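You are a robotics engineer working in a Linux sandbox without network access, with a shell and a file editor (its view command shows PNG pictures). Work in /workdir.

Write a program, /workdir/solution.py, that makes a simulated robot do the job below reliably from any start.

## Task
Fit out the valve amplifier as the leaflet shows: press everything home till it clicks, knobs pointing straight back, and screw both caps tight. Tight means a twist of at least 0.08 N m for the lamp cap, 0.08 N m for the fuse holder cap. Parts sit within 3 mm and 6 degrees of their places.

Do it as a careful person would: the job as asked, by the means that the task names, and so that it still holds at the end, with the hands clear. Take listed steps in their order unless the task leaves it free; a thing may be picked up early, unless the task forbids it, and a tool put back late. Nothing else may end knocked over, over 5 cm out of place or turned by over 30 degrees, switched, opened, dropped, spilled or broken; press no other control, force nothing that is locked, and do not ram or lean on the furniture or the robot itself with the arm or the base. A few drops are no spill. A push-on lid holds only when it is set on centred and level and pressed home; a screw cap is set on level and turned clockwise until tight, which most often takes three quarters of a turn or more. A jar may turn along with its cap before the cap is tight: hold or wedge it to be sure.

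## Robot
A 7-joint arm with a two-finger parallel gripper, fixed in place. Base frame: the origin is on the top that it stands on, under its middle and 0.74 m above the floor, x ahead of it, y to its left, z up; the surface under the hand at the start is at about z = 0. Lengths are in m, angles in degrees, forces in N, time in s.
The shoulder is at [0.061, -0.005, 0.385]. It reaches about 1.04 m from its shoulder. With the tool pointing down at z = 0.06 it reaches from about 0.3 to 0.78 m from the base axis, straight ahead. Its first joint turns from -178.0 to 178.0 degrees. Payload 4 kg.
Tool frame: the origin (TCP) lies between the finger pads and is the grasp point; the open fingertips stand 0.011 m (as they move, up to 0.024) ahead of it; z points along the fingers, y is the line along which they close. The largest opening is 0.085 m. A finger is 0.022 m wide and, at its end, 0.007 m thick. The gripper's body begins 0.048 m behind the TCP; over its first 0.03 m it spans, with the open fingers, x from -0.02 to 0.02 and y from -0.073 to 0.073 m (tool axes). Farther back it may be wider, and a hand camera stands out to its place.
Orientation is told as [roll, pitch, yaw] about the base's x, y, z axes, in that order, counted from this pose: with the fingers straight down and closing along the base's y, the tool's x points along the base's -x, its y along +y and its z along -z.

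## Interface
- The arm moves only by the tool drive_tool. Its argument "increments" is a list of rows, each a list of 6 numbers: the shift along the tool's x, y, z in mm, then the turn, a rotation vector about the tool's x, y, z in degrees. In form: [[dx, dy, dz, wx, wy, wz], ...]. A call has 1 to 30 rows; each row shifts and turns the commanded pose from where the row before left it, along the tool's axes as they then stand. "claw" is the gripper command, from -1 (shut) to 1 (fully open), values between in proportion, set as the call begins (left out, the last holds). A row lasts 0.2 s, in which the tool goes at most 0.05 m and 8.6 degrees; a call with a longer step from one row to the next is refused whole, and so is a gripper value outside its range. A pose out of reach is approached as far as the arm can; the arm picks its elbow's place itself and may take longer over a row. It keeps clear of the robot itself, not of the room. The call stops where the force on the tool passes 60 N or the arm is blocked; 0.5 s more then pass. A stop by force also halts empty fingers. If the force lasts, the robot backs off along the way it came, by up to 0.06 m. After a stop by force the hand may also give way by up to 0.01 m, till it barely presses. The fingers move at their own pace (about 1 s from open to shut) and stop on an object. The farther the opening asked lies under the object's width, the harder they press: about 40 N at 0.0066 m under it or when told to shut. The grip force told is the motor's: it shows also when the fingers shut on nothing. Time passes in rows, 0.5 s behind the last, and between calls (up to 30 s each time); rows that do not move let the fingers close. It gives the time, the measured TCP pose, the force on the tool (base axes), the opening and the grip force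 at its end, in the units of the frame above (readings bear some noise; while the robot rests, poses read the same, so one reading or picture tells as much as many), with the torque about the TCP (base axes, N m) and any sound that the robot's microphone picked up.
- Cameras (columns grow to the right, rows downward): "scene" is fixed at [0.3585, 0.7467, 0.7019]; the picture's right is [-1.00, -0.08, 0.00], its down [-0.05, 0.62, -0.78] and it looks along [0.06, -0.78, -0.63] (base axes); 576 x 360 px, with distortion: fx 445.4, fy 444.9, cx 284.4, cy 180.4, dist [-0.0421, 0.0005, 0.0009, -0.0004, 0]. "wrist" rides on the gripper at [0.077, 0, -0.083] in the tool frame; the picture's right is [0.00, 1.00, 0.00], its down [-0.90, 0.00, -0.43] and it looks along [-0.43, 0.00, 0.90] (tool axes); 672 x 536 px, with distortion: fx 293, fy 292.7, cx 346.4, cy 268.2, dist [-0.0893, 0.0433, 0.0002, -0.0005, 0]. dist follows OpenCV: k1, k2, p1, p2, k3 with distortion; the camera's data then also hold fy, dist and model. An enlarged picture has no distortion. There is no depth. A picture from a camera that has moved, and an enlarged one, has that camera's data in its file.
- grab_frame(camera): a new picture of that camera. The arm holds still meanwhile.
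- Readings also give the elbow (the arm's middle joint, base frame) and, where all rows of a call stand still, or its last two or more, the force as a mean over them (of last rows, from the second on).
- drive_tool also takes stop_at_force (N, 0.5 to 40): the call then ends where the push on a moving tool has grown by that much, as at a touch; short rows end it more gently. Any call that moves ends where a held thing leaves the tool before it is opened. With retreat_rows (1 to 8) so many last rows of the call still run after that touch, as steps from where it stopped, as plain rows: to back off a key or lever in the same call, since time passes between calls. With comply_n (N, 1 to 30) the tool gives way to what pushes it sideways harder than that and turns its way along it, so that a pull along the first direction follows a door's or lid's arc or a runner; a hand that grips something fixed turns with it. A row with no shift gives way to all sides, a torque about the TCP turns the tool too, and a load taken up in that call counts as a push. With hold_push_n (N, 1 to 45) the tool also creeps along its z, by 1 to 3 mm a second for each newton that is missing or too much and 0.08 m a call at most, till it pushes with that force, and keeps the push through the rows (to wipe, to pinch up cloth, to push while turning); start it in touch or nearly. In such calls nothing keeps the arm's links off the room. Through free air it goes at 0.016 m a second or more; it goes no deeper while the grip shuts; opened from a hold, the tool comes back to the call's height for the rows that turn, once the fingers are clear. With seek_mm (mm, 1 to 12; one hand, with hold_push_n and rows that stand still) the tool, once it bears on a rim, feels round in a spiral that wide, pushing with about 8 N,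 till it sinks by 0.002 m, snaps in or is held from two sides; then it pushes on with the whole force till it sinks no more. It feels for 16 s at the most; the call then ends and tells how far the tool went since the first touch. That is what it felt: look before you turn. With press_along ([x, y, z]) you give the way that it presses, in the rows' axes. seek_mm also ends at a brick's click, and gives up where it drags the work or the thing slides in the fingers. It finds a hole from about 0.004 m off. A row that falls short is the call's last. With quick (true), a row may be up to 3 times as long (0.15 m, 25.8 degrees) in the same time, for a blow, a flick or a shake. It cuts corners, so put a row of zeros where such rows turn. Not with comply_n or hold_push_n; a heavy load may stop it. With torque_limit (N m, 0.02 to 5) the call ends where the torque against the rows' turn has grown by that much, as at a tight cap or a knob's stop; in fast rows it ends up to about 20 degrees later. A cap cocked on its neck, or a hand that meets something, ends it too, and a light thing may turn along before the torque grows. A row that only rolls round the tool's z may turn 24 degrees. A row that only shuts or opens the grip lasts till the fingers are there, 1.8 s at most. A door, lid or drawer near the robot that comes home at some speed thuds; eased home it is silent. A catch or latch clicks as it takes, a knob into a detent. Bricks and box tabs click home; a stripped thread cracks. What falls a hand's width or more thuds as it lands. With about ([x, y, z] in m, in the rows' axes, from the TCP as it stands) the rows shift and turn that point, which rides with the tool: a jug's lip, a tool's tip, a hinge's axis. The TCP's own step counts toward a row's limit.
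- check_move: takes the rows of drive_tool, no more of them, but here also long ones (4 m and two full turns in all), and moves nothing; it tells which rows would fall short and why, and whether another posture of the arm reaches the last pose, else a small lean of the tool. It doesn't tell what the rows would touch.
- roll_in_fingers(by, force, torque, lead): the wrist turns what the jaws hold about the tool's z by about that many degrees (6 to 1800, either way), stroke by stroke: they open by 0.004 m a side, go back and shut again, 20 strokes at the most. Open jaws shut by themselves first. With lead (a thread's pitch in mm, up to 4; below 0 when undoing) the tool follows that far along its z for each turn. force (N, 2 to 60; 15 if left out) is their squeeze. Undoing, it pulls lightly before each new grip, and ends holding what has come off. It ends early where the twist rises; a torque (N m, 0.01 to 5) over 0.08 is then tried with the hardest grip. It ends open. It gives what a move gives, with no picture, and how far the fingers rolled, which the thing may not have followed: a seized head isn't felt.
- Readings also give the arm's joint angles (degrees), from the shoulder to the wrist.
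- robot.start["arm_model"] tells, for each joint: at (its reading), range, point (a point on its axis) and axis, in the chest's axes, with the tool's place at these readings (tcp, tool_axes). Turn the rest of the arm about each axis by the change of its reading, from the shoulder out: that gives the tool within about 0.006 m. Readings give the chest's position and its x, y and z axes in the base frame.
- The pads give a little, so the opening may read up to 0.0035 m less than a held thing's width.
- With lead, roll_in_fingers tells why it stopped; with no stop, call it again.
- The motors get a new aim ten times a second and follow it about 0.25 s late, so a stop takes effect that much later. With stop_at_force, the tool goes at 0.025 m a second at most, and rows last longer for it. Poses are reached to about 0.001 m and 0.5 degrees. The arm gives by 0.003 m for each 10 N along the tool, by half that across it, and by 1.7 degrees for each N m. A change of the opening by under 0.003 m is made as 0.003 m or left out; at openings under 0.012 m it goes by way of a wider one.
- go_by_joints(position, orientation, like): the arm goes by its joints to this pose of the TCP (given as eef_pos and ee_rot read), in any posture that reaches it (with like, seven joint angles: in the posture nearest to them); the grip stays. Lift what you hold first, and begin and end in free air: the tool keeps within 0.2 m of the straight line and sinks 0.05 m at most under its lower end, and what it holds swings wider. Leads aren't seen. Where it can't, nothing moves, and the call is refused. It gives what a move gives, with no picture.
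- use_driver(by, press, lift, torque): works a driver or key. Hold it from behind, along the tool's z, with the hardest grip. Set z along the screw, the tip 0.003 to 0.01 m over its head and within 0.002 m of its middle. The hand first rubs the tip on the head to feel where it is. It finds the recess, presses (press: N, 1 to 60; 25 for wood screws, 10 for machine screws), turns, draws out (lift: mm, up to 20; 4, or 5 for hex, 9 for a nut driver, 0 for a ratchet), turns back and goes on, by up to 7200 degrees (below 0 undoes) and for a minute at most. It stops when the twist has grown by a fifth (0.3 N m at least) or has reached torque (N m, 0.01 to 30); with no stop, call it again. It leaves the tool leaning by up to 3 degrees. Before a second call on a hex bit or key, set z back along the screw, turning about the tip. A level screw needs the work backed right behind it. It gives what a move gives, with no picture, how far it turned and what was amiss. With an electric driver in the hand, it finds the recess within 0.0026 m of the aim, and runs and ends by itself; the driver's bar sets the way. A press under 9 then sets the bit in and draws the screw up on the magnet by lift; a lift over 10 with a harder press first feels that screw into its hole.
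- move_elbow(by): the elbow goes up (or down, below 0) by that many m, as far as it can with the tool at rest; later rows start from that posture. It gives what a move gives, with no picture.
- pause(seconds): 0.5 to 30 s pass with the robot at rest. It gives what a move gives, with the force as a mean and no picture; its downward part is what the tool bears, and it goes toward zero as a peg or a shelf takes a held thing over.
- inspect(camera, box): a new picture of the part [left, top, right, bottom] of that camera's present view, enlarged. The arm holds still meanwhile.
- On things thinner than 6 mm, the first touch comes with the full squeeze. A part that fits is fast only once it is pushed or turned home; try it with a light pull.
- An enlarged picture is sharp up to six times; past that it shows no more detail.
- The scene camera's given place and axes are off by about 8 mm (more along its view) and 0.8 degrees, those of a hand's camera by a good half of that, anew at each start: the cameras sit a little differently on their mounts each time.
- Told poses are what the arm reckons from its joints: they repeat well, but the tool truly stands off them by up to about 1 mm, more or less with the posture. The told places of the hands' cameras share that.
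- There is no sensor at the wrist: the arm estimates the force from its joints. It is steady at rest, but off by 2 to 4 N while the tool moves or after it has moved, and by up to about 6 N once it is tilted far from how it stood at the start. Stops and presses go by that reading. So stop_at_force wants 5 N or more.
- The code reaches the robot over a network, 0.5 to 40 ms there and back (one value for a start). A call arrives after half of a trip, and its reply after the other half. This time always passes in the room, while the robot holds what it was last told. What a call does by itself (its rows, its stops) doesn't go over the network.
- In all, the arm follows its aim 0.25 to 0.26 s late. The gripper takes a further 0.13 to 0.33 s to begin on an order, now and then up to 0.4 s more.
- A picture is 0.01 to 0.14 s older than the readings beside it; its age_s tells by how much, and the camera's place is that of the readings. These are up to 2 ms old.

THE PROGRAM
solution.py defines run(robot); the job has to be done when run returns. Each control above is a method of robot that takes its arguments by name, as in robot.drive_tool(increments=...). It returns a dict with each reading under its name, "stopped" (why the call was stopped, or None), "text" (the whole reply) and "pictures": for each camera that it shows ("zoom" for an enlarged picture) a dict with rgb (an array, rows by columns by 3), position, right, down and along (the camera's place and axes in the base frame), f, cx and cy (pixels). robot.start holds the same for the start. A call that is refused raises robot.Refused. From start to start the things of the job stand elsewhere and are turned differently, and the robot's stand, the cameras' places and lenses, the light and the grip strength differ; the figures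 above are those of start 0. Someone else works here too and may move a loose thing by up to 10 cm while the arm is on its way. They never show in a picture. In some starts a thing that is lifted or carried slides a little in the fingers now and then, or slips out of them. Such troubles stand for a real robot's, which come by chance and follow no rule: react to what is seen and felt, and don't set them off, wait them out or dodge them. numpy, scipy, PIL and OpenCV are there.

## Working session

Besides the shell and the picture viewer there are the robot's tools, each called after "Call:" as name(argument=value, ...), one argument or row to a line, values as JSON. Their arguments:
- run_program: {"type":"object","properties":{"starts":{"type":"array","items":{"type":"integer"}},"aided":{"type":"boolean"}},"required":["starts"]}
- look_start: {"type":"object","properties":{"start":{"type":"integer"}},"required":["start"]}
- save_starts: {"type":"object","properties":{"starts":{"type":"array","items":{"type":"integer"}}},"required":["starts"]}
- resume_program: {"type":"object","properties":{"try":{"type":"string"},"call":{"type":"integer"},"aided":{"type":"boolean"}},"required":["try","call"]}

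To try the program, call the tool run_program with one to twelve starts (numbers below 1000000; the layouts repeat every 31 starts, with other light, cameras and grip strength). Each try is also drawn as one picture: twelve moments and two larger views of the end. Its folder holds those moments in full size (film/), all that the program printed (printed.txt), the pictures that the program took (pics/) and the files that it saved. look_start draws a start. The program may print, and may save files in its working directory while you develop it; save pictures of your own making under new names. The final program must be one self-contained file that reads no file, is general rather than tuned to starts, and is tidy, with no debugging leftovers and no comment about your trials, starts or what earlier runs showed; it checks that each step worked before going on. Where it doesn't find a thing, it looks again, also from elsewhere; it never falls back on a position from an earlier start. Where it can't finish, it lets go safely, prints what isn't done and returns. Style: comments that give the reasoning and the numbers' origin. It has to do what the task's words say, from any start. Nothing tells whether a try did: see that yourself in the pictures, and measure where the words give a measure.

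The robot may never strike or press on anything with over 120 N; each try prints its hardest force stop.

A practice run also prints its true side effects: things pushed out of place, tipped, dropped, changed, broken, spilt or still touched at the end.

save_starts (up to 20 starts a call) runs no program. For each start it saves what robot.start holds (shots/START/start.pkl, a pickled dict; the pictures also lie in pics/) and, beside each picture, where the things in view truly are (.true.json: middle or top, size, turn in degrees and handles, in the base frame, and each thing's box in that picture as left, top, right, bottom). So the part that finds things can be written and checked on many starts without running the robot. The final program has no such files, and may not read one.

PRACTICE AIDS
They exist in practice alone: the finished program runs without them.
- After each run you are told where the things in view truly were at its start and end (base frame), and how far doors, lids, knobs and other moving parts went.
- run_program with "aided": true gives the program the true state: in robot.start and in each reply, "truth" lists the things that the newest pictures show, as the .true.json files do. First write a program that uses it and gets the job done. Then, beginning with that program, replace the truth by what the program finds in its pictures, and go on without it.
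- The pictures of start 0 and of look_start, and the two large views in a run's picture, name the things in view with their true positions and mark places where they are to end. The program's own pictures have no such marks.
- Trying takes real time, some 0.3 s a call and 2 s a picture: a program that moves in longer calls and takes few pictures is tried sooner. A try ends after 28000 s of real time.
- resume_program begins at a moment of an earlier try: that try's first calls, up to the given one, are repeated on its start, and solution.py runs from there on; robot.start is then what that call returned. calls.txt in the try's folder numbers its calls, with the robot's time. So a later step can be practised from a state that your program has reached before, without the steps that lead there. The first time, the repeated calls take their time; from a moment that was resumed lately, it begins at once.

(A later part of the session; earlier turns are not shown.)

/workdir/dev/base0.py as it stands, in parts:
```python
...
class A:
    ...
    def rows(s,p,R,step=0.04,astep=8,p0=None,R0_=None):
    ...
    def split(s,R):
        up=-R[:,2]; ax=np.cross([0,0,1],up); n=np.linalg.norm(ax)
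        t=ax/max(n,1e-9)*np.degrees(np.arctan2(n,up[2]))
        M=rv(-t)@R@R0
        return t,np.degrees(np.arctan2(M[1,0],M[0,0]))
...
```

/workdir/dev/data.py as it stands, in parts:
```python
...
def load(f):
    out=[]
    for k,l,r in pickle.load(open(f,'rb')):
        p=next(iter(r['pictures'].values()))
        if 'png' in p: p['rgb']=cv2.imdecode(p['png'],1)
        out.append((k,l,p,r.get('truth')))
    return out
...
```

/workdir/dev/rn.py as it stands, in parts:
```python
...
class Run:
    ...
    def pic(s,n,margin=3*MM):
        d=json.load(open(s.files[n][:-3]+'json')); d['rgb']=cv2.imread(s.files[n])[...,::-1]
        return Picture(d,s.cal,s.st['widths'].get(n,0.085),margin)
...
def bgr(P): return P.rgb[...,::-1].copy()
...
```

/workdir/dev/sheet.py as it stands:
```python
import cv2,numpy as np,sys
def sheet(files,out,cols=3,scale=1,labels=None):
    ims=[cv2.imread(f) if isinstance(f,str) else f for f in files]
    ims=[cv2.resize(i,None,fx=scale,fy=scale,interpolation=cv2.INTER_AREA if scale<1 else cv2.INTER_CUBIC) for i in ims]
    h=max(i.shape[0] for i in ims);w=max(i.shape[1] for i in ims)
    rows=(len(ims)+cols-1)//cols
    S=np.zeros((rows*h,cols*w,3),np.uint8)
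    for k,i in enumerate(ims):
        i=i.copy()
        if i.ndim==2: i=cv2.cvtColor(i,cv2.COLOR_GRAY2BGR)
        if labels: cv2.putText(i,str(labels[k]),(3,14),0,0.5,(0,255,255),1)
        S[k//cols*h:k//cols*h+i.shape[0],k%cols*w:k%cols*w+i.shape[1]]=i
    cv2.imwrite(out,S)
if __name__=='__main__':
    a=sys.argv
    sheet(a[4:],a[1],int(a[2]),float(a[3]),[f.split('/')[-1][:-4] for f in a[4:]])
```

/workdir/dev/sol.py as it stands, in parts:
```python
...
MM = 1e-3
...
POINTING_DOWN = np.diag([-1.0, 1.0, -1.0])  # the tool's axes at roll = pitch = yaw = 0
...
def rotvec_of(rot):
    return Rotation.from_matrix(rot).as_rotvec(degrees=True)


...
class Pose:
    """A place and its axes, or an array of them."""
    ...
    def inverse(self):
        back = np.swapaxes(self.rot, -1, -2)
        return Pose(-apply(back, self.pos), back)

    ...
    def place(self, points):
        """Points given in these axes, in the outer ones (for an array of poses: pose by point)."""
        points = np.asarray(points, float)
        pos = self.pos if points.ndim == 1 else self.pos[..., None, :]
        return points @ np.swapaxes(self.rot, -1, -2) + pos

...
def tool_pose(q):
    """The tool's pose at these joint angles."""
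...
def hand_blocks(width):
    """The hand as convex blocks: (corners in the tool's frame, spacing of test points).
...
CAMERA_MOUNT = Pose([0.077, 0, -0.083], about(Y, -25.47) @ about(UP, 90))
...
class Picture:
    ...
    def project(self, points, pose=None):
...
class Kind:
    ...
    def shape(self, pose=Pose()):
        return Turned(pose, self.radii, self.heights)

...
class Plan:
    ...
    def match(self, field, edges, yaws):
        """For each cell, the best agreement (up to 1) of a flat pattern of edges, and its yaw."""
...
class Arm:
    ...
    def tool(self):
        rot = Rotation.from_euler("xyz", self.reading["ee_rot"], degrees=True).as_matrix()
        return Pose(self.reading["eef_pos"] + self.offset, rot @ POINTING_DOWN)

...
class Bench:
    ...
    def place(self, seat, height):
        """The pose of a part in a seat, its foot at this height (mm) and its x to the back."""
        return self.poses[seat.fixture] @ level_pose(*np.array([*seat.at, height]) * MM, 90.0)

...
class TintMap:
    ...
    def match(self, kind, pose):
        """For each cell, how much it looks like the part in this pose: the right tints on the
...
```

View /workdir/view/a.png

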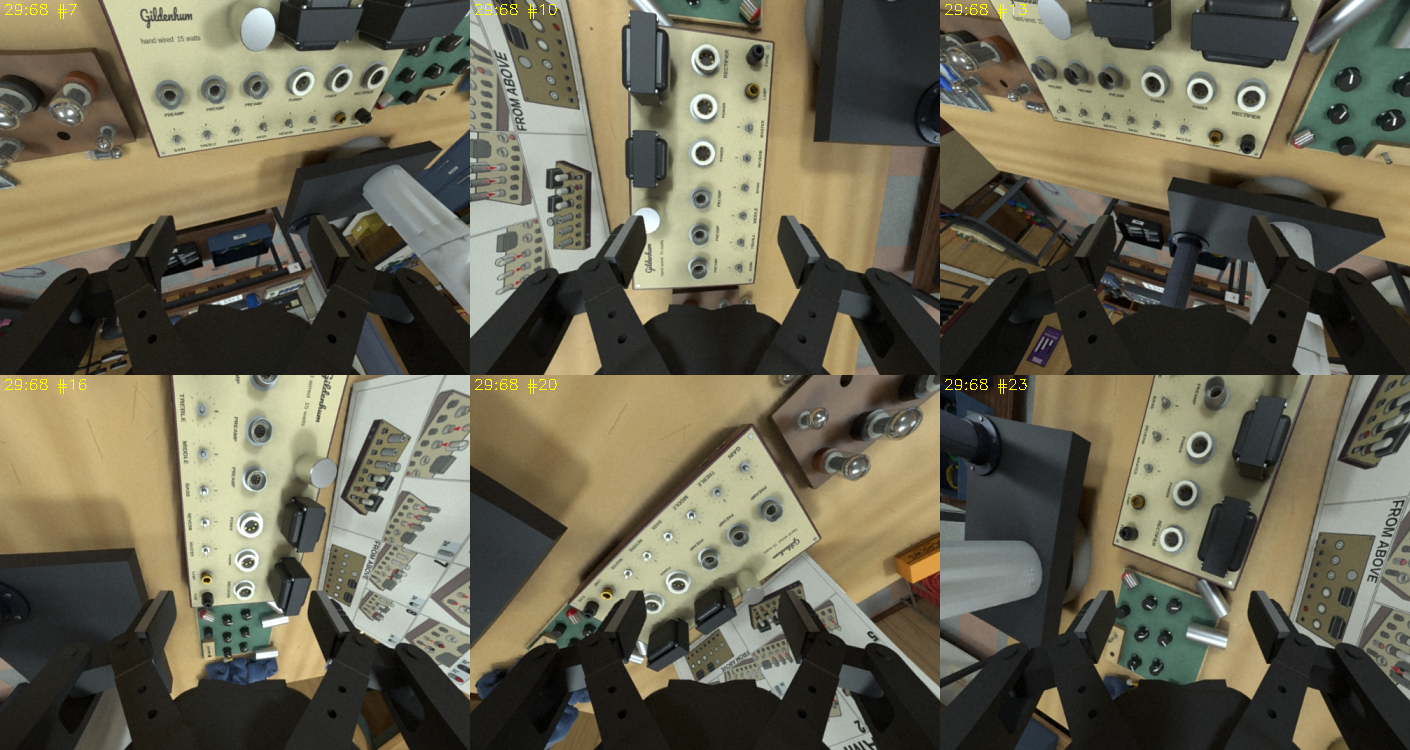

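```bash
cd /workdir; grep -h calib runs/02[2-9]*/ev.txt | awk '{print $6}' | tr -d ')' | sort -n | tr '\n' ' '; sed -n '150,253p' src/40_vision.py; sed -n '/^def fit_held/,/^def /p' src/57*; cd dev; cat > o1.py <<'E'
from rn import *
ims=[]
for r,n in (('29:68',10),('29:68',141),('29:64',10),('29:64',None)):
    R=Run(r)
    if n is None: n=int([l for l in open(R.d+'ev.txt') if ' held ' in l][0].split()[0])
    n=max(k for k in R.files if k<=n); P=R.pic(n); im=bgr(P)
    for corners,_ in hand_blocks(R.st['widths'].get(n,0.085))[:6]:
        px=P.project(P.tool.place(corners)); cv2.polylines(im,[cv2.convexHull(px.round().astype(np.int32))],True,(0,0,255),1)
    ims.append(cv2.resize(im,(672,536)))
cv2.imwrite('../view/b.png',np.vstack([np.hstack(ims[:2]),np.hstack(ims[2:])]))
E
python3 o1.py
```

```text
-17.9 -12.0 -11.9 -11.4 -10.2 -9.4 -8.5 -8.2 -8.2 -7.7 -6.3 -5.9 -5.7 -5.7 -5.3 -5.2 -5.2 -5.1 -5.1 -4.9 -4.8 -4.4 -4.4 -4.2 -3.7 -3.7 -3.6 -3.0 -1.7 -1.4 -1.3 -0.6 -0.6 -0.3 -0.3 0.9 1.7 1.7 2.3 2.6 4.5 4.5 5.0 5.7 5.9 6.2 6.2 6.7 6.9 7.1 8.3 8.6 9.8 9.9 10.0 10.0 10.1 10.1 10.2 10.2 10.7 11.1 14.3             score = 0
            for channel in range(2):
                kernel = np.zeros((2 * half + 1,) * 2, np.float32)
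                np.add.at(kernel, (row, column), doubled[:, channel])
                score = score + cv2.filter2D(field[..., channel], -1, kernel,
                                             borderType=cv2.BORDER_CONSTANT)
            best_yaw[score > best] = yaw
            best = np.maximum(best, score)
        return best, best_yaw

    def peaks(self, score, apart, most):
        """Rows and columns of the highest cells that are at least `apart` from higher ones."""
        size = 2 * int(apart / self.cell) + 1
        rows, columns = np.nonzero((score == cv2.dilate(score, np.ones((size, size)))) & (score > 0))
        order = np.argsort(-score[rows, columns])[:most]
        return list(zip(rows[order], columns[order]))


def moved_level(pose, x):
    """A pose shifted by x[:3] (mm) and turned about the upright by x[3]."""
    return Pose(pose.pos + x[:3] * MM, about(UP, x[3]) @ pose.rot)


def fixture_edges(fixture, others=()):
    """The `edges` function of fit_edges for a fixture; what is in sight is worked out once."""
    in_view = {}

    def edges(picture, pose):
        if picture not in in_view:
            in_view[picture] = in_sight(fixture.solids(pose) + list(others),
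                                        pose.place(fixture.edges[0]), picture.pose.pos)
        return tuple(column[in_view[picture]] for column in fixture.edges)
    return edges


def fit_fixture(pictures, fixture, pose, others=(), shift=2.0):
    """A fixture's pose after fitting its edges, and the share of them that was found.
    Its place is known to about `shift` (mm) beforehand."""
    x, support = fit_edges(pictures, lambda x, picture: (moved_level(pose, x), picture.pose),
                           fixture_edges(fixture, others), [shift, shift, 0.05, shift / 2.5],
                           (3 * shift, shift / 2 + 0.5, 1, 0.6), search=True)
    return moved_level(pose, x), support


def face_share(pictures, fixture, pose):
    """How much of a fixture's face has its own hue."""
    like = np.vstack([p.calibration.likeness(p.colours(fixture.face(pose))) for p in pictures])
    return like[:, list(HUES).index(fixture.hue)].sum() / max(len(like), 100)


def search_fixture(pictures, fixture, plan, bench, others=()):
    """The best-fitting pose of a fixture anywhere on the plan, and its support."""
    field = plan.edge_field(pictures, bench + fixture.top * MM)
    field = cv2.GaussianBlur(field, (0, 0), 0.8)
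    low = np.abs(fixture.edges[0][:, 2] / MM - fixture.top) < 14
    score, yaws = plan.match(field, tuple(column[low] for column in fixture.edges), np.arange(0, 360, 2))
    poses = [level_pose(*plan.xy[cell], bench, yaws[cell]) for cell in plan.peaks(score, 0.02, 6)]
    # The chassis is the first thing sought, before colours can be judged.
    poses = [pose for pose in poses if fixture is CHASSIS or face_share(pictures, fixture, pose) > 0.4]
    fits = [fit_fixture(pictures, fixture, pose @ flip, others, 3)
            for pose in poses[:2] for flip in (Pose(), HALF_TURN)]
    return max(fits, key=lambda fit: fit[1], default=(None, 0))


def search_leaflet(pictures, row):
    """The leaflet's pose behind the chassis, or None: where pictures show paper just inside the
    lower part of its outline and the bench just outside."""
    pose = row @ Pose([0, 0.19, 0])
    for step, count in ((12.0, 13), (3.0, 4)):
        steps = np.arange(-count, count + 1) * step
        x, y, yaw = grid(steps * MM, steps * MM, steps / 4)
        poses, score = pose @ level_pose(x, y, 0, yaw), 0
        foot, side = np.linspace(-0.9, 0.9, 12) * LEAFLET_HALF, np.linspace(20, 120, 6)
        inner, outer = ((poses @ LEAFLET_FACE).place(MM * np.array(
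            [(x, 0, inset) for x in foot] + [(way * (LEAFLET_HALF - inset), 0, z) for z in side for way in (1, -1)]))
            for inset in (step + 1, -step - 1))
        for picture in pictures:
            tints = picture.tints * (picture.open[..., None] > 0)
            inside, beside = (sample(tints, picture.project(points)) / 255 for points in (inner, outer))
            score = np.maximum(score, (inside[..., GREY] - inside[..., BLACK]) * beside[..., WOOD])
        pose, support = poses[score.mean(1).argmax()], score.mean(1).max()
    return pose if support > 0.4 else None


def calibrate(pictures, chassis, others):
    """The camera's true place on its mount, and the chassis's pose, from pictures of the chassis
    taken with the tool turned and leaning different ways. Also gives the edges' support."""
    def state(x, picture):
        return moved_level(chassis, x), picture.told @ Pose(x[4:7] * MM, turn(x[7:10]))

    # The chassis's shift and turn; the camera's shift and turn, with the told size of its error.
    spread = np.array([7, 7, 0.1, 1, 4, 4, 4, 0.4, 0.4, 0.4])
    edges, fits = fixture_edges(CHASSIS, others), []
    for along in (0, -5, 5, -10, 10, -15, 15):  # the error is largest along the camera's view
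        x = along * np.eye(10)[6]
        for share, reaches in ((1, (26, 6)), (0.6, (15, 4)), (0.3, (8, 3)), (1, (3, 2, 1, 0.7, 0.5, 0.5))):
            step, support = fit_edges(pictures, lambda step, picture: state(x + step, picture), edges,
                                      share * spread, reaches, search=reaches[0] > 3)
            x = x + step
        fits.append((support, x))
    support, x = max(fits, key=lambda fit: fit[0])
    return Pose(x[4:7] * MM, turn(x[7:10])), moved_level(chassis, x), support


def fit_held(picture, load, grip_height, others):
    """Fits a part to a picture of it in the hand. Between the pads it can only slide, mostly
    along its axis, and swivel about the line along which they close. Its radius shows to about
    0.12 mm, which leaves the camera's distance that much in doubt."""
    pose = picture.tool @ load.pose
    closing, pivot = picture.tool.rot[:, 1], pose.place([0, 0, grip_height])
    axes = np.array([pose.axis, np.cross(closing, pose.axis), closing])
    doubt = (Part(load.kind, pose).middle - picture.pose.pos) * 0.12 / load.kind.radius

    def state(x, picture):
        return (pose.turned(turn(x[3] * closing), pivot).shifted(x[:3] @ axes * MM),
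                picture.pose.shifted(x[4] * doubt))

    x, support = fit_edges([picture], state, part_edges(load.kind, others), [3, 1, 0.25, 3, 1],
                           (8, 0.8, 0.5, 0.4), search=True)
    pose = state(x, picture)[0]
    return Sighting(Part(load.kind, pose), support, tint_share([picture], load.kind, pose, others))


def along_pointer(picture, pose):
```

View /workdir/view/b.png

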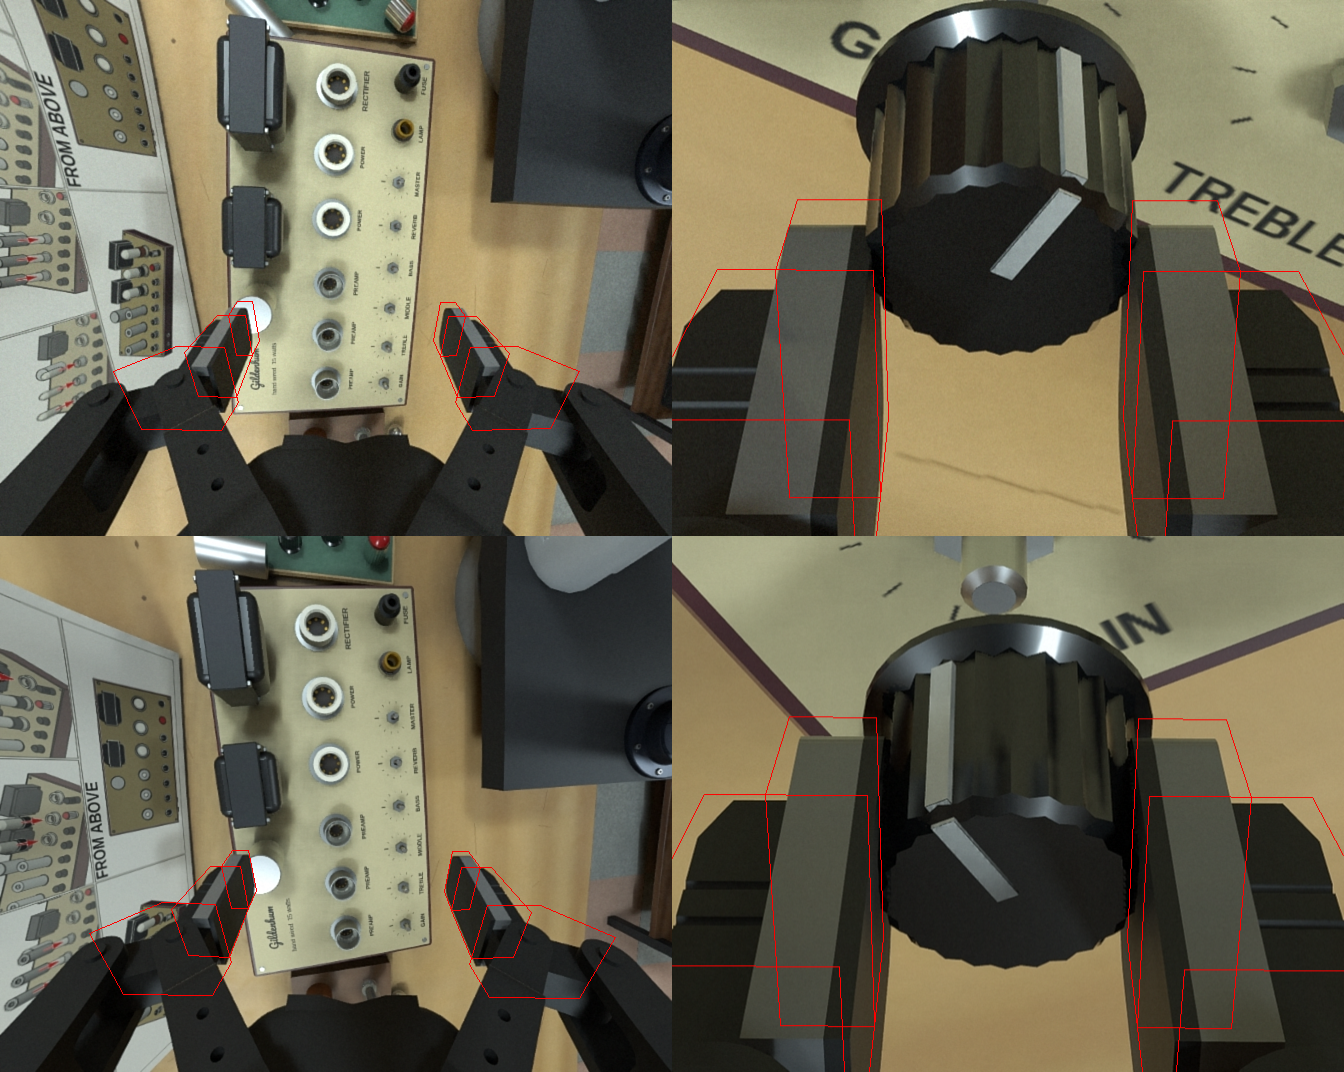

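```bash
cd /workdir; sed -n '/^129 /,/^152 /p' runs/029_start68/log.txt | cut -c1-200; python3 dev/rn.py 3 0.7 29:68 133 141 142 146 152 222 235 339 346
```

```text
129 drive incre=1 claw=-0.22 t 233.8 [286.3, -180.5, 193.5] [-8, -2, -46] F [-0.9, 0.1, -0.4] Tz 0.04 w 32.9 0 q [-36, 21, -7, 132, 23, 30, 142]  
130 drive incre=23 t 239.0 [251.2, -132.7, 114.4] [0, -15, 155] F [1.3, -0.7, -0.5] Tz -0.04 w 32.9 0 q [-12, 39, 28, 133, -29, 29, 39]  
131 go_by  t 241.6 [251.9, -133.1, 114.3] [0, -15, 155] F [-1.3, 0.5, -0.9] Tz 0.12 w 32.9 0 q [-32, 37, 0, 132, 5, 26, 3]  
132 drive incre=1 t 242.3 [251.1, -132.8, 85.2] [0, -15, 155] F [-0.3, 0.5, 0.5] Tz 0.11 w 32.9 0 q [-32, 42, 0, 132, 5, 20, 3]  
133 inspect
   #  glance knob 77/79 d (0.1 0.3 -0.0) a0.1 z7.0 ptr -53.5  
134 drive incre=6 stop_=7.0 t 244.1 [251.8, -132.0, 56.3] [0, -15, 155] F [-0.3, 0.3, 0.5] Tz 0.11 w 32.9 0 q [-32, 47, 1, 132, 5, 15, 3]  
135 drive incre=2 stop_=7.0 t 245.0 [251.3, -133.0, 49.9] [0, -15, 155] F [-0.3, -0.3, 1.0] Tz 0.07 w 32.9 0 q [-32, 48, 1, 132, 5, 14, 3]  
136 drive incre=2 stop_=7.0 t 245.9 [250.7, -132.3, 44.7] [0, -15, 155] F [0.3, 0.2, 1.1] Tz 0.06 w 32.9 0 q [-32, 50, 1, 132, 5, 13, 3]  
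137 drive incre=1 claw=-0.81 t 247.4 [250.6, -132.3, 44.7] [0, -15, 155] F [0.3, 0.3, 1.2] Tz 0.06 w 20.7 42 q [-32, 50, 1, 132, 5, 13, 3]  
   #  grip w20.7/21.0 f42 off (-0.8 0.1 0.1)
138 drive incre=4 t 248.8 [250.8, -132.1, 64.5] [0, -15, 155] F [-0.3, 0.0, -1.1] Tz 0.05 w 20.7 42 q [-32, 46, 1, 132, 5, 17, 3]  
139 drive incre=24 t 254.2 [218.6, 419.2, 184.3] [0, -15, -151] F [-0.3, -0.7, 0.4] Tz 0.08 w 20.7 42 q [51, 44, -21, 90, 5, 59, -42]  
140 drive incre=3 t 255.3 [217.5, 417.9, 115.8] [0, -15, -151] F [-0.6, -0.2, 0.8] Tz -0.02 w 20.7 42 q [52, 51, -18, 92, 7, 51, -42]  
141 inspect
   #  held 59/57 d (-7.9 -2.4 -6.0) a1.5 spin-0.7 TAKEN 
142 grab_frame
   #  refit s0.72 (0.2 0.2 0.0) 0.05
143 drive incre=2 t 256.4 [225.1, 420.7, 117.2] [0, -13, -150] F [-0.9, -0.2, -0.3] Tz -0.08 w 20.7 42 q [53, 50, -18, 93, 8, 50, -42]  
144 drive incre=2 t 257.4 [224.2, 421.0, 110.6] [0, -13, -150] F [0.0, 0.4, 0.7] Tz -0.03 w 20.7 42 q [52, 51, -18, 93, 8, 49, -42]  
145 drive incre=4 stop_=7.0 t 258.7 [223.9, 420.7, 101.4] [0, -14, -150] F [-0.5, -0.3, 5.2] Tz 0.0 w 20.7 42 q [53, 52, -18, 93, 8, 48, -41]  
146 inspect
   #  trued by 0.0 left 0.7
147 drive incre=4 hold_=16 t 260.1 [224.2, 421.0, 101.2] [0, -14, -150] F [-1.8, -4.0, 17.8] Tz 0.01 w 20.7 41 q [53, 52, -18, 93, 8, 48, -41]  
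148 drive incre=4 hold_=26 t 261.4 [230.6, 425.0, 92.3] [0, -13, -150] F [7.1, 2.5, 10.0] Tz 0.1 w 20.7 42 q [53, 53, -17, 93, 9, 46, -42]  
149 drive incre=3 hold_=3 t 262.5 [227.9, 422.4, 92.3] [0, -13, -150] F [4.6, 1.6, 4.1] Tz 0.08 w 20.7 42 q [53, 53, -17, 93, 8, 46, -41]  
   #  inserted foot (4.4 2.0 47.1) clicks 0
150 drive incre=1 claw=-0.22 t 264.1 [227.8, 422.4, 92.3] [0, -13, -150] F [0.1, 0.1, 0.2] Tz 0.07 w 33.3 0 q [53, 53, -17, 93, 8, 46, -42]  
151 drive incre=5 t 265.6 [223.9, 420.8, 129.7] [0, -13, -150] F [-0.3, 0.5, -2.5] Tz -0.03 w 33.3 0 q [52, 49, -18, 93, 7, 51, -42]  
152 inspect
```

View /workdir/view/a.png

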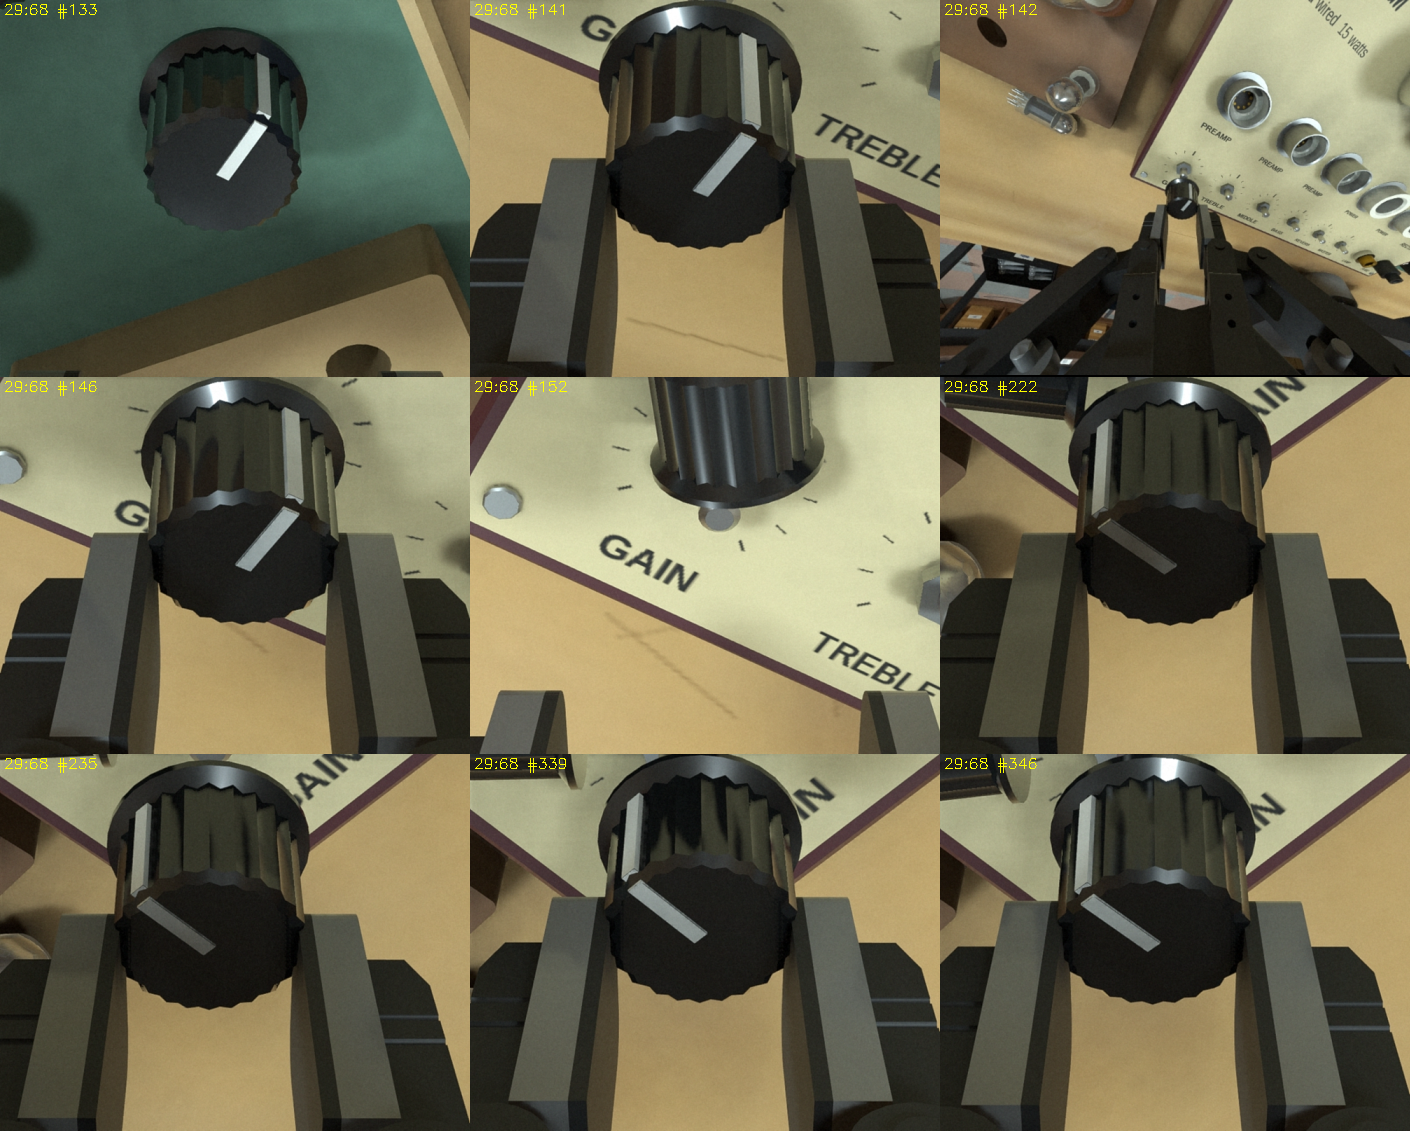

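```bash
cd /workdir/dev; grep -B1 -m1 "#  grip" ../runs/028_start37/log.txt | cut -c1-150; cat > o2.py <<'E'
from rn import *
import re
for r in ('29:68','29:64','28:37'):
    R=Run(r); last=None; k=0
    for l in open(R.d+'log.txt'):
        m=re.match(r'(\d+) .* t \S+ (\[.*?\]) (\[.*?\])',l)
        if m: last=np.array(eval(m[2])),eval(m[3])
        elif l.split()[-1] in('inspect','grab_frame'):
            n=int(l.split()[0]); k+=1
            if k in(1,2,3,4,5,6,7,40,41):
                d=json.load(open(R.files[n][:-3]+'json')); axes=np.stack([d['right'],d['down'],d['along']],-1); T=Pose(d['position'],axes)@CAMERA_MOUNT.inverse()
                print(r,n,(T.pos*1e3-last[0]).round(1),last[1],d['f'],d['cx'],d['cy'],d.get('dist'))
E
python3 o2.py; ls ../runs/029_start68/pics | head -3; cat ../runs/029_start68/pics/000_wrist.json;  cat ../runs/029_start64/pics/000_wrist.json
```

```text
143 drive incre=1 claw=-0.81 t 266.1 [254.5, -133.1, 38.1] [0, -16, 155] F [-1.1, 0.4, 3.8] Tz 0.02 w 20.7 40 q [-33, 51, -1, 131, 11, 14, -4]  
   #  grip w20.7/21.0 f40 off (-0.5 -0.4 0.4)
29:68 4 [-0.3 -0.9 -7.2] [-4, 10, -120] 293.0 346.4 268.2 [-0.0893, 0.0433, 0.0002, -0.0005, 0]
29:68 7 [-4.7 -0.5 -4.9] [17, -23, 173] 293.0 346.4 268.2 [-0.0893, 0.0433, 0.0002, -0.0005, 0]
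29:68 10 [-0.4  2.3 -7.3] [9, 16, 94] 293.0 346.4 268.2 [-0.0893, 0.0433, 0.0002, -0.0005, 0]
29:68 13 [-4.9  2.3 -4.8] [-17, -23, -174] 293.0 346.4 268.2 [-0.0893, 0.0433, 0.0002, -0.0005, 0]
29:68 16 [ 2.  -3.5 -6.2] [10, -8, -89] 293.0 346.4 268.2 [-0.0893, 0.0433, 0.0002, -0.0005, 0]
29:68 20 [ 4.4 -1.6 -6.3] [7, -8, -43] 293.0 346.4 268.2 [-0.0893, 0.0433, 0.0002, -0.0005, 0]
29:68 23 [-1.  -0.7 -7.1] [-19, 18, -80] 293.0 346.4 268.2 [-0.0893, 0.0433, 0.0002, -0.0005, 0]
29:68 117 [ 1.7  5.4 -5.6] [4, -14, 75] 1743.4 338.2 411.3 None
29:68 120 [-4.   1.5 -5.7] [-4, -13, 180] 1743.4 338.2 411.3 None
29:64 3 [ 0.7 -0.4 -0.1] [4, 10, 151] 293.0 346.4 268.2 [-0.0893, 0.0433, 0.0002, -0.0005, 0]
29:64 6 [ 0.8 -0.4 -0.1] [18, -12, 174] 293.0 346.4 268.2 [-0.0893, 0.0433, 0.0002, -0.0005, 0]
29:64 10 [ 1.1 -0.6 -0.4] [10, 17, 90] 293.0 346.4 268.2 [-0.0893, 0.0433, 0.0002, -0.0005, 0]
29:64 14 [ 0.8 -0.3 -0.2] [-13, -26, 180] 293.0 346.4 268.2 [-0.0893, 0.0433, 0.0002, -0.0005, 0]
29:64 17 [ 1.3 -0.4 -0.1] [13, -16, -95] 293.0 346.4 268.2 [-0.0893, 0.0433, 0.0002, -0.0005, 0]
29:64 20 [ 1.3 -0.8 -0.4] [4, -8, -66] 293.0 346.4 268.2 [-0.0893, 0.0433, 0.0002, -0.0005, 0]
29:64 24 [ 1.2 -0.9 -0.1] [-21, 15, -87] 293.0 346.4 268.2 [-0.0893, 0.0433, 0.0002, -0.0005, 0]
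29:64 131 [ 1.  -0.6  0. ] [0, -8, -133] 293.0 346.4 268.2 [-0.0893, 0.0433, 0.0002, -0.0005, 0]
29:64 135 [ 0.9 -0.5 -0.2] [0, -7, -133] 1705.8 314.4 -25.1 None
28:37 4 [ 0.5  0.4 -0.5] [0, 9, -165] 293.0 346.4 268.2 [-0.0893, 0.0433, 0.0002, -0.0005, 0]
28:37 7 [ 0.7  0.6 -0.4] [16, -14, 176] 293.0 346.4 268.2 [-0.0893, 0.0433, 0.0002, -0.0005, 0]
28:37 11 [ 0.5  0.9 -0.5] [9, 16, 93] 293.0 346.4 268.2 [-0.0893, 0.0433, 0.0002, -0.0005, 0]
28:37 15 [ 0.4  0.5 -0.3] [-18, -23, -173] 293.0 346.4 268.2 [-0.0893, 0.0433, 0.0002, -0.0005, 0]
28:37 18 [ 0.8  0.5 -0.2] [10, -8, -89] 293.0 346.4 268.2 [-0.0893, 0.0433, 0.0002, -0.0005, 0]
28:37 21 [ 0.6  0.9 -0.2] [6, -8, -44] 293.0 346.4 268.2 [-0.0893, 0.0433, 0.0002, -0.0005, 0]
28:37 25 [ 0.7  0.8 -0.4] [-18, 19, -80] 293.0 346.4 268.2 [-0.0893, 0.0433, 0.0002, -0.0005, 0]
28:37 124 [ 0.5  1.1 -0.2] [6, -13, 75] 1743.4 332.1 411.3 None
28:37 127 [ 0.4  0.4 -0.3] [-3, -13, 180] 1736.7 332.1 413.8 None
000_scene.json
000_scene.png
000_wrist.json
{"position": [0.4509, 0.0576, 0.4185], "right": [0.0019, 1.0, 0.0015], "down": [0.9027, -0.0024, 0.4301], "along": [0.4301, 0.0006, -0.9027], "f": 293.0, "cx": 346.4, "cy": 268.2, "fy": 292.7, "dist": [-0.0893, 0.0433, 0.0002, -0.0005, 0], "model": "radial", "age_s": 0.025}{"position": [0.4666, -0.038, 0.425], "right": [-0.0007, 1.0, -0.0005], "down": [0.9029, 0.0009, 0.4299], "along": [0.4299, -0.0001, -0.9029], "f": 293.0, "cx": 346.4, "cy": 268.2, "fy": 292.7, "dist": [-0.0893, 0.0433, 0.0002, -0.0005, 0], "model": "radial", "age_s": 0.105}
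```

```bash
cd /workdir/dev; cat > o3.py <<'E'
from rn import *
import re
for d in sorted(glob.glob('../runs/02[6-9]_start*')):
    r='%d:%s'%(int(d.split('/')[-1][:3]),d.split('start')[1]); R=Run(r); rows=[]
    for l in open(R.d+'log.txt'):
        m=re.match(r'(\d+) .* t \S+ (\[.*?\]) (\[.*?\])',l)
        if m: last=np.array(eval(m[2]))*MM
        elif l.split()[-1] in('inspect','grab_frame'):
            n=int(l.split()[0]); j=json.load(open(R.files[n][:-3]+'json')); rows.append((last,np.array(j['position']),np.stack([j['right'],j['down'],j['along']],-1)))
            if len(rows)>60: break
    out=[]
    for k in (7,60):
        A=np.vstack([np.c_[np.eye(3),-(x[2]@CAMERA_MOUNT.rot.T)*-1] for x in rows[:k]]); y=np.concatenate([x[1]-x[0] for x in rows[:k]])
        s=np.linalg.lstsq(A,y,rcond=None)[0]; out.append('%s rms %.2f'%((s*1e3).round(1),np.std(A@s-y)*1e3))
    print(r,*out,'err',(R.st['err'][0]*1e3).round(1))
E
python3 o3.py; grep -n "CAMERA_MOUNT\|\.offset\|picture\.tool\|self\.tool = " ../src/*.py | cut -c1-170
```

```text
26:12 [ -0.9   0.7  -0.2  76.8  -0.2 -83. ] rms 0.14 [ -1.    0.7  -0.4  76.8  -0.1 -83.1] rms 0.17 err [ 0.3  1.3 10. ]
26:15 [ -0.2   1.1  -0.3  76.3   0.1 -82. ] rms 0.14 [ -0.1   1.   -0.4  76.3  -0.  -82. ] rms 0.17 err [  2.5   3.2 -12. ]
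26:16 [  0.3  -1.   -0.4  76.9  -0.  -83.2] rms 0.15 [  0.4  -0.9  -0.1  76.8  -0.1 -82.9] rms 0.18 err [-0.8 -2.7 -5.7]
26:18 [  0.6  -1.1  -0.2  76.8  -0.  -83. ] rms 0.14 [  0.4  -1.1  -0.2  76.9   0.  -82.9] rms 0.16 err [ 0.7  4.3 -3. ]
26:19 [ -0.5   0.9  -0.   76.9   0.  -82.8] rms 0.12 [ -0.4   1.   -0.2  76.8   0.1 -83. ] rms 0.16 err [ 0.8 -2.1 -1.4]
26:20 [ -0.3  -1.2  -0.2  76.9  -0.2 -83.1] rms 0.16 [ -0.3  -1.1  -0.3  76.8  -0.1 -83.1] rms 0.16 err [-1.8  3.4 -9.4]
26:28 [ -0.5   1.1  -0.3  76.9   0.  -83. ] rms 0.10 [ -0.5   1.1  -0.3  76.9   0.  -83.1] rms 0.16 err [-2.5  0.8 10.1]
26:7 [ -0.9   0.8  -0.4  76.8  -0.  -83.1] rms 0.10 [ -0.8   0.8  -0.3  76.8   0.  -83. ] rms 0.15 err [-4.8 -7.  -8.2]
27:16 [  0.4  -0.9  -0.1  76.9  -0.2 -82.8] rms 0.14 [  0.3  -0.9  -0.3  76.8  -0.1 -83.1] rms 0.19 err [-0.5 -2.6 -5.7]
27:21 [  1.    0.2  -0.4  76.9   0.1 -83.2] rms 0.09 [  1.    0.2  -0.3  76.9   0.1 -83.1] rms 0.16 err [2.5 3.4 6.2]
27:23 [  1.2   0.1  -0.5  77.    0.2 -83.2] rms 0.17 [  1.3   0.1  -0.2  76.8   0.1 -82.9] rms 0.17 err [ 5.8 -0.5 -4.8]
27:24 [ -0.9  -0.9  -0.2  76.7   0.1 -83. ] rms 0.11 [ -1.   -0.9  -0.3  76.8   0.1 -83.1] rms 0.17 err [ 1.5  0.4 -8.2]
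27:27 [  1.4  -0.4  -0.1  76.7  -0.1 -82.9] rms 0.11 [  1.2  -0.4  -0.4  76.8   0.1 -83.1] rms 0.15 err [-1.   0.1  8.6]
27:29 [  0.6   0.6  -0.3  76.8  -0.  -83.2] rms 0.15 [  0.6   0.6  -0.3  76.9  -0.  -83.2] rms 0.17 err [3.3 0.6 0.9]
27:30 [  0.8  -0.2  -0.3  76.9   0.  -83.1] rms 0.12 [  0.8  -0.1  -0.3  76.9   0.  -83.2] rms 0.17 err [ 0.4 -0.1 -3.6]
27:47 [ -0.2  -0.9  -0.4  76.8   0.  -83.3] rms 0.15 [ -0.2  -0.9  -0.3  76.9  -0.  -83.2] rms 0.15 err [-1.5 -4.   6.9]
28:33 [  0.2  -1.2  -0.3  77.   -0.  -83. ] rms 0.13 [  0.2  -1.3  -0.2  76.9  -0.  -82.9] rms 0.14 err [ 4.1 -0.1 -4.2]
28:35 [ -1.1  -0.8  -0.5  76.8   0.  -83.2] rms 0.13 [ -1.1  -0.9  -0.5  76.8  -0.  -83.1] rms 0.16 err [-2.   1.6 11.1]
28:37 [  0.6   0.7  -0.4  76.9   0.2 -83.1] rms 0.10 [  0.6   0.7  -0.3  76.8   0.1 -83.1] rms 0.16 err [-1.7  3.4 -1.3]
28:40 [ -0.9  -0.   -0.4  76.9   0.1 -83.2] rms 0.12 [ -0.9   0.   -0.2  76.9   0.1 -83.1] rms 0.15 err [ 3.5 -3.7  7.1]
28:44 [ -0.1   1.   -0.3  76.8   0.  -83. ] rms 0.11 [ -0.1   0.9  -0.2  76.8   0.  -83. ] rms 0.17 err [-2.9 -1.7  4.5]
28:49 [  0.9   0.9  -0.6  77.    0.1 -83.3] rms 0.11 [  1.    0.8  -0.3  76.9   0.  -83. ] rms 0.16 err [-1.5  2.   1.7]
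28:50 [  1.1   0.4  -0.2  76.8   0.1 -83. ] rms 0.14 [  1.1   0.4  -0.3  76.9   0.1 -83. ] rms 0.17 err [ 2.3  0.6 -1.7]
28:58 [  0.7   0.8  -0.4  76.8  -0.1 -83.1] rms 0.14 [  0.5   0.8  -0.4  76.8  -0.  -83.1] rms 0.18 err [-1.3  0.5 -5.1]
29:64 [  1.1  -0.5  -0.2  76.8   0.  -82.9] rms 0.16 [  1.1  -0.5  -0.3  76.8  -0.1 -83.1] rms 0.19 err [-1.4 -0.2 -7.7]
29:65 [ -0.8  -0.5  -0.4  76.9   0.1 -83.1] rms 0.14 [ -0.8  -0.6  -0.2  76.8   0.1 -83. ] rms 0.16 err [ 2.4 -4.3 -3.7]
29:68 [  0.9   0.8  -0.2  73.7   0.  -76.4] rms 0.11 [  0.8   0.8  -0.4  73.7  -0.  -76.6] rms 0.15 err [ -1.4   3.3 -17.9]
29:69 [ -1.3  -0.4  -0.5  76.8  -0.  -83.2] rms 0.12 [ -1.3  -0.4  -0.5  76.8   0.  -83.2] rms 0.15 err [ 1.1  0.8 -5.1]
29:70 [ -0.4  -1.1  -0.2  76.9   0.1 -83. ] rms 0.11 [ -0.3  -1.1  -0.2  76.8   0.1 -83. ] rms 0.15 err [ 1.2 -0.3  6.7]
29:73 [  0.9   0.6  -0.4  76.8  -0.1 -83.2] rms 0.13 [  0.8   0.6  -0.3  76.9  -0.1 -83.1] rms 0.16 err [-6.2 -2.2  4.5]
29:74 [  0.4  -1.1  -0.3  76.9  -0.1 -83.1] rms 0.13 [  0.4  -1.1  -0.2  76.9  -0.  -83. ] rms 0.17 err [-3.5  2.5  1.7]
29:90 [  1.    0.8  -0.4  76.8   0.  -83.2] rms 0.11 [  1.    0.8  -0.3  76.8   0.  -83.1] rms 0.15 err [ 2.7 -1.1  2.6]
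../src/25_pictures.py:6:CAMERA_MOUNT = Pose([0.077, 0, -0.083], about(Y, -25.47) @ about(UP, 90))
../src/25_pictures.py:63:        self.tool = self.told @ CAMERA_MOUNT.inverse()
../src/40_vision.py:39:        self.offsets = offsets[1:-1] + np.clip(
../src/40_vision.py:49:        best = (np.sqrt(self.peaks) * np.exp(-(self.offsets / self.reach) ** 2)).argmax(1)
../src/40_vision.py:50:        return self.offsets[np.arange(self.count), best], self.weights[np.arange(self.count), best]
../src/50_arm.py:16:        self.offset = np.zeros(3)
../src/50_arm.py:17:        self.offset = (Picture(robot.start["pictures"]["wrist"], self.calibration, FULLY_OPEN).tool.pos
../src/50_arm.py:25:        return Pose(self.reading["eef_pos"] + self.offset, rot @ POINTING_DOWN)
../src/50_arm.py:78:            return not self.call("go_by_joints", position=(goal.pos - self.offset).tolist(),
../src/50_arm.py:97:        local = (tool @ CAMERA_MOUNT @ self.calibration.mount_error).inverse().place(points)
../src/50_arm.py:103:        camera = self.tool @ CAMERA_MOUNT
../src/57_finding.py:123:    pose = picture.tool @ load.pose
../src/57_finding.py:124:    closing, pivot = picture.tool.rot[:, 1], pose.place([0, 0, grip_height])
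../src/60_motion.py:134:        tools = camera @ CAMERA_MOUNT.inverse()
../src/70_survey.py:231:        if in_sight(others, points, (self.arm.tool @ CAMERA_MOUNT).pos).mean() < 0.6:
```

Call:
save_starts(
  starts=[68,100,101,102,103,104,105,106,107,108,109,110,111,112,113,114,115,116,117,118],
)

```text
shots/68: start.pkl, pics/000_scene.true.json, pics/000_wrist.true.json
shots/100: start.pkl, pics/000_scene.true.json, pics/000_wrist.true.json
shots/101: start.pkl, pics/000_scene.true.json, pics/000_wrist.true.json
shots/102: start.pkl, pics/000_scene.true.json, pics/000_wrist.true.json
shots/103: start.pkl, pics/000_scene.true.json, pics/000_wrist.true.json
shots/104: start.pkl, pics/000_scene.true.json, pics/000_wrist.true.json
shots/105: start.pkl, pics/000_scene.true.json, pics/000_wrist.true.json
shots/106: start.pkl, pics/000_scene.true.json, pics/000_wrist.true.json
shots/107: start.pkl, pics/000_scene.true.json, pics/000_wrist.true.json
shots/108: start.pkl, pics/000_scene.true.json, pics/000_wrist.true.json
shots/109: start.pkl, pics/000_scene.true.json, pics/000_wrist.true.json
shots/110: start.pkl, pics/000_scene.true.json, pics/000_wrist.true.json
shots/111: start.pkl, pics/000_scene.true.json, pics/000_wrist.true.json
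shots/112: start.pkl, pics/000_scene.true.json, pics/000_wrist.true.json
shots/113: start.pkl, pics/000_scene.true.json, pics/000_wrist.true.json
shots/114: start.pkl, pics/000_scene.true.json, pics/000_wrist.true.json
shots/115: start.pkl, pics/000_scene.true.json, pics/000_wrist.true.json
shots/116: start.pkl, pics/000_scene.true.json, pics/000_wrist.true.json
shots/117: start.pkl, pics/000_scene.true.json, pics/000_wrist.true.json
shots/118: start.pkl, pics/000_scene.true.json, pics/000_wrist.true.json
```

```bash
cd /workdir/dev; cat > o4.py <<'E'
from rn import *
rows=[]
for d in sorted(glob.glob('../shots/*/start.pkl'),key=lambda x:int(x.split('/')[2])):
    s=pickle.load(open(d,'rb')); w=s['pictures']['wrist']; rot=Rotation.from_euler("xyz", s["ee_rot"], degrees=True).as_matrix()@POINTING_DOWN
    m=Pose(s['eef_pos'],rot).inverse()@Pose(w['position'],np.stack([w['right'],w['down'],w['along']],-1))
    fk=tool_pose(np.array(s['joint angles']))
    rows.append([int(d.split('/')[2]),*(m.pos*1e3),*rotvec_of(CAMERA_MOUNT.rot.T@m.rot),w['f'],w['cx'],w['cy'],*w['rgb'].shape[:2],*(np.array(s['chest position'])*1e3),*((fk.pos-s['eef_pos'])*1e3),s['width']*1e3,*(np.array(s['eef_pos'])*1e3)])
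rows=np.array(rows); np.set_printoptions(suppress=True,linewidth=200,precision=1)
print(rows.min(0)); print(rows.max(0)); print(rows[np.abs(rows[:,3]+83)>1][:,:7]); print(s.keys())
E
python3 o4.py
```

```text
[   0.    72.6   -1.2  -83.1   -0.1   -0.1   -0.1  293.   346.4  268.2  536.   672.    -0.2   -0.4  384.6   -0.6   -1.    -0.6   85.    80.4 -346.6  268.5]
[118.   78.2   1.2 -75.8   0.1   0.1   0.2 293.  346.4 268.2 536.  672.    0.1   0.3 385.    0.9   0.6   0.5  85.3 559.1 506.1 376.2]
[[ 11.   77.3   0.8 -81.8   0.1   0.   -0.1]
 [ 15.   76.4   1.  -81.4   0.    0.1   0.1]
 [ 68.   72.6   0.7 -75.8  -0.   -0.1   0.1]
 [115.   73.9   0.6 -78.5  -0.1   0.    0. ]]
dict_keys(['stopped', 'text', 'time', 'eef_pos', 'ee_rot', 'ft_force', 'ft_torque', 'width', 'gripper_force', 'joint angles', 'elbow', 'chest position', 'chest axes', 'pictures', 'arm_model'])
```

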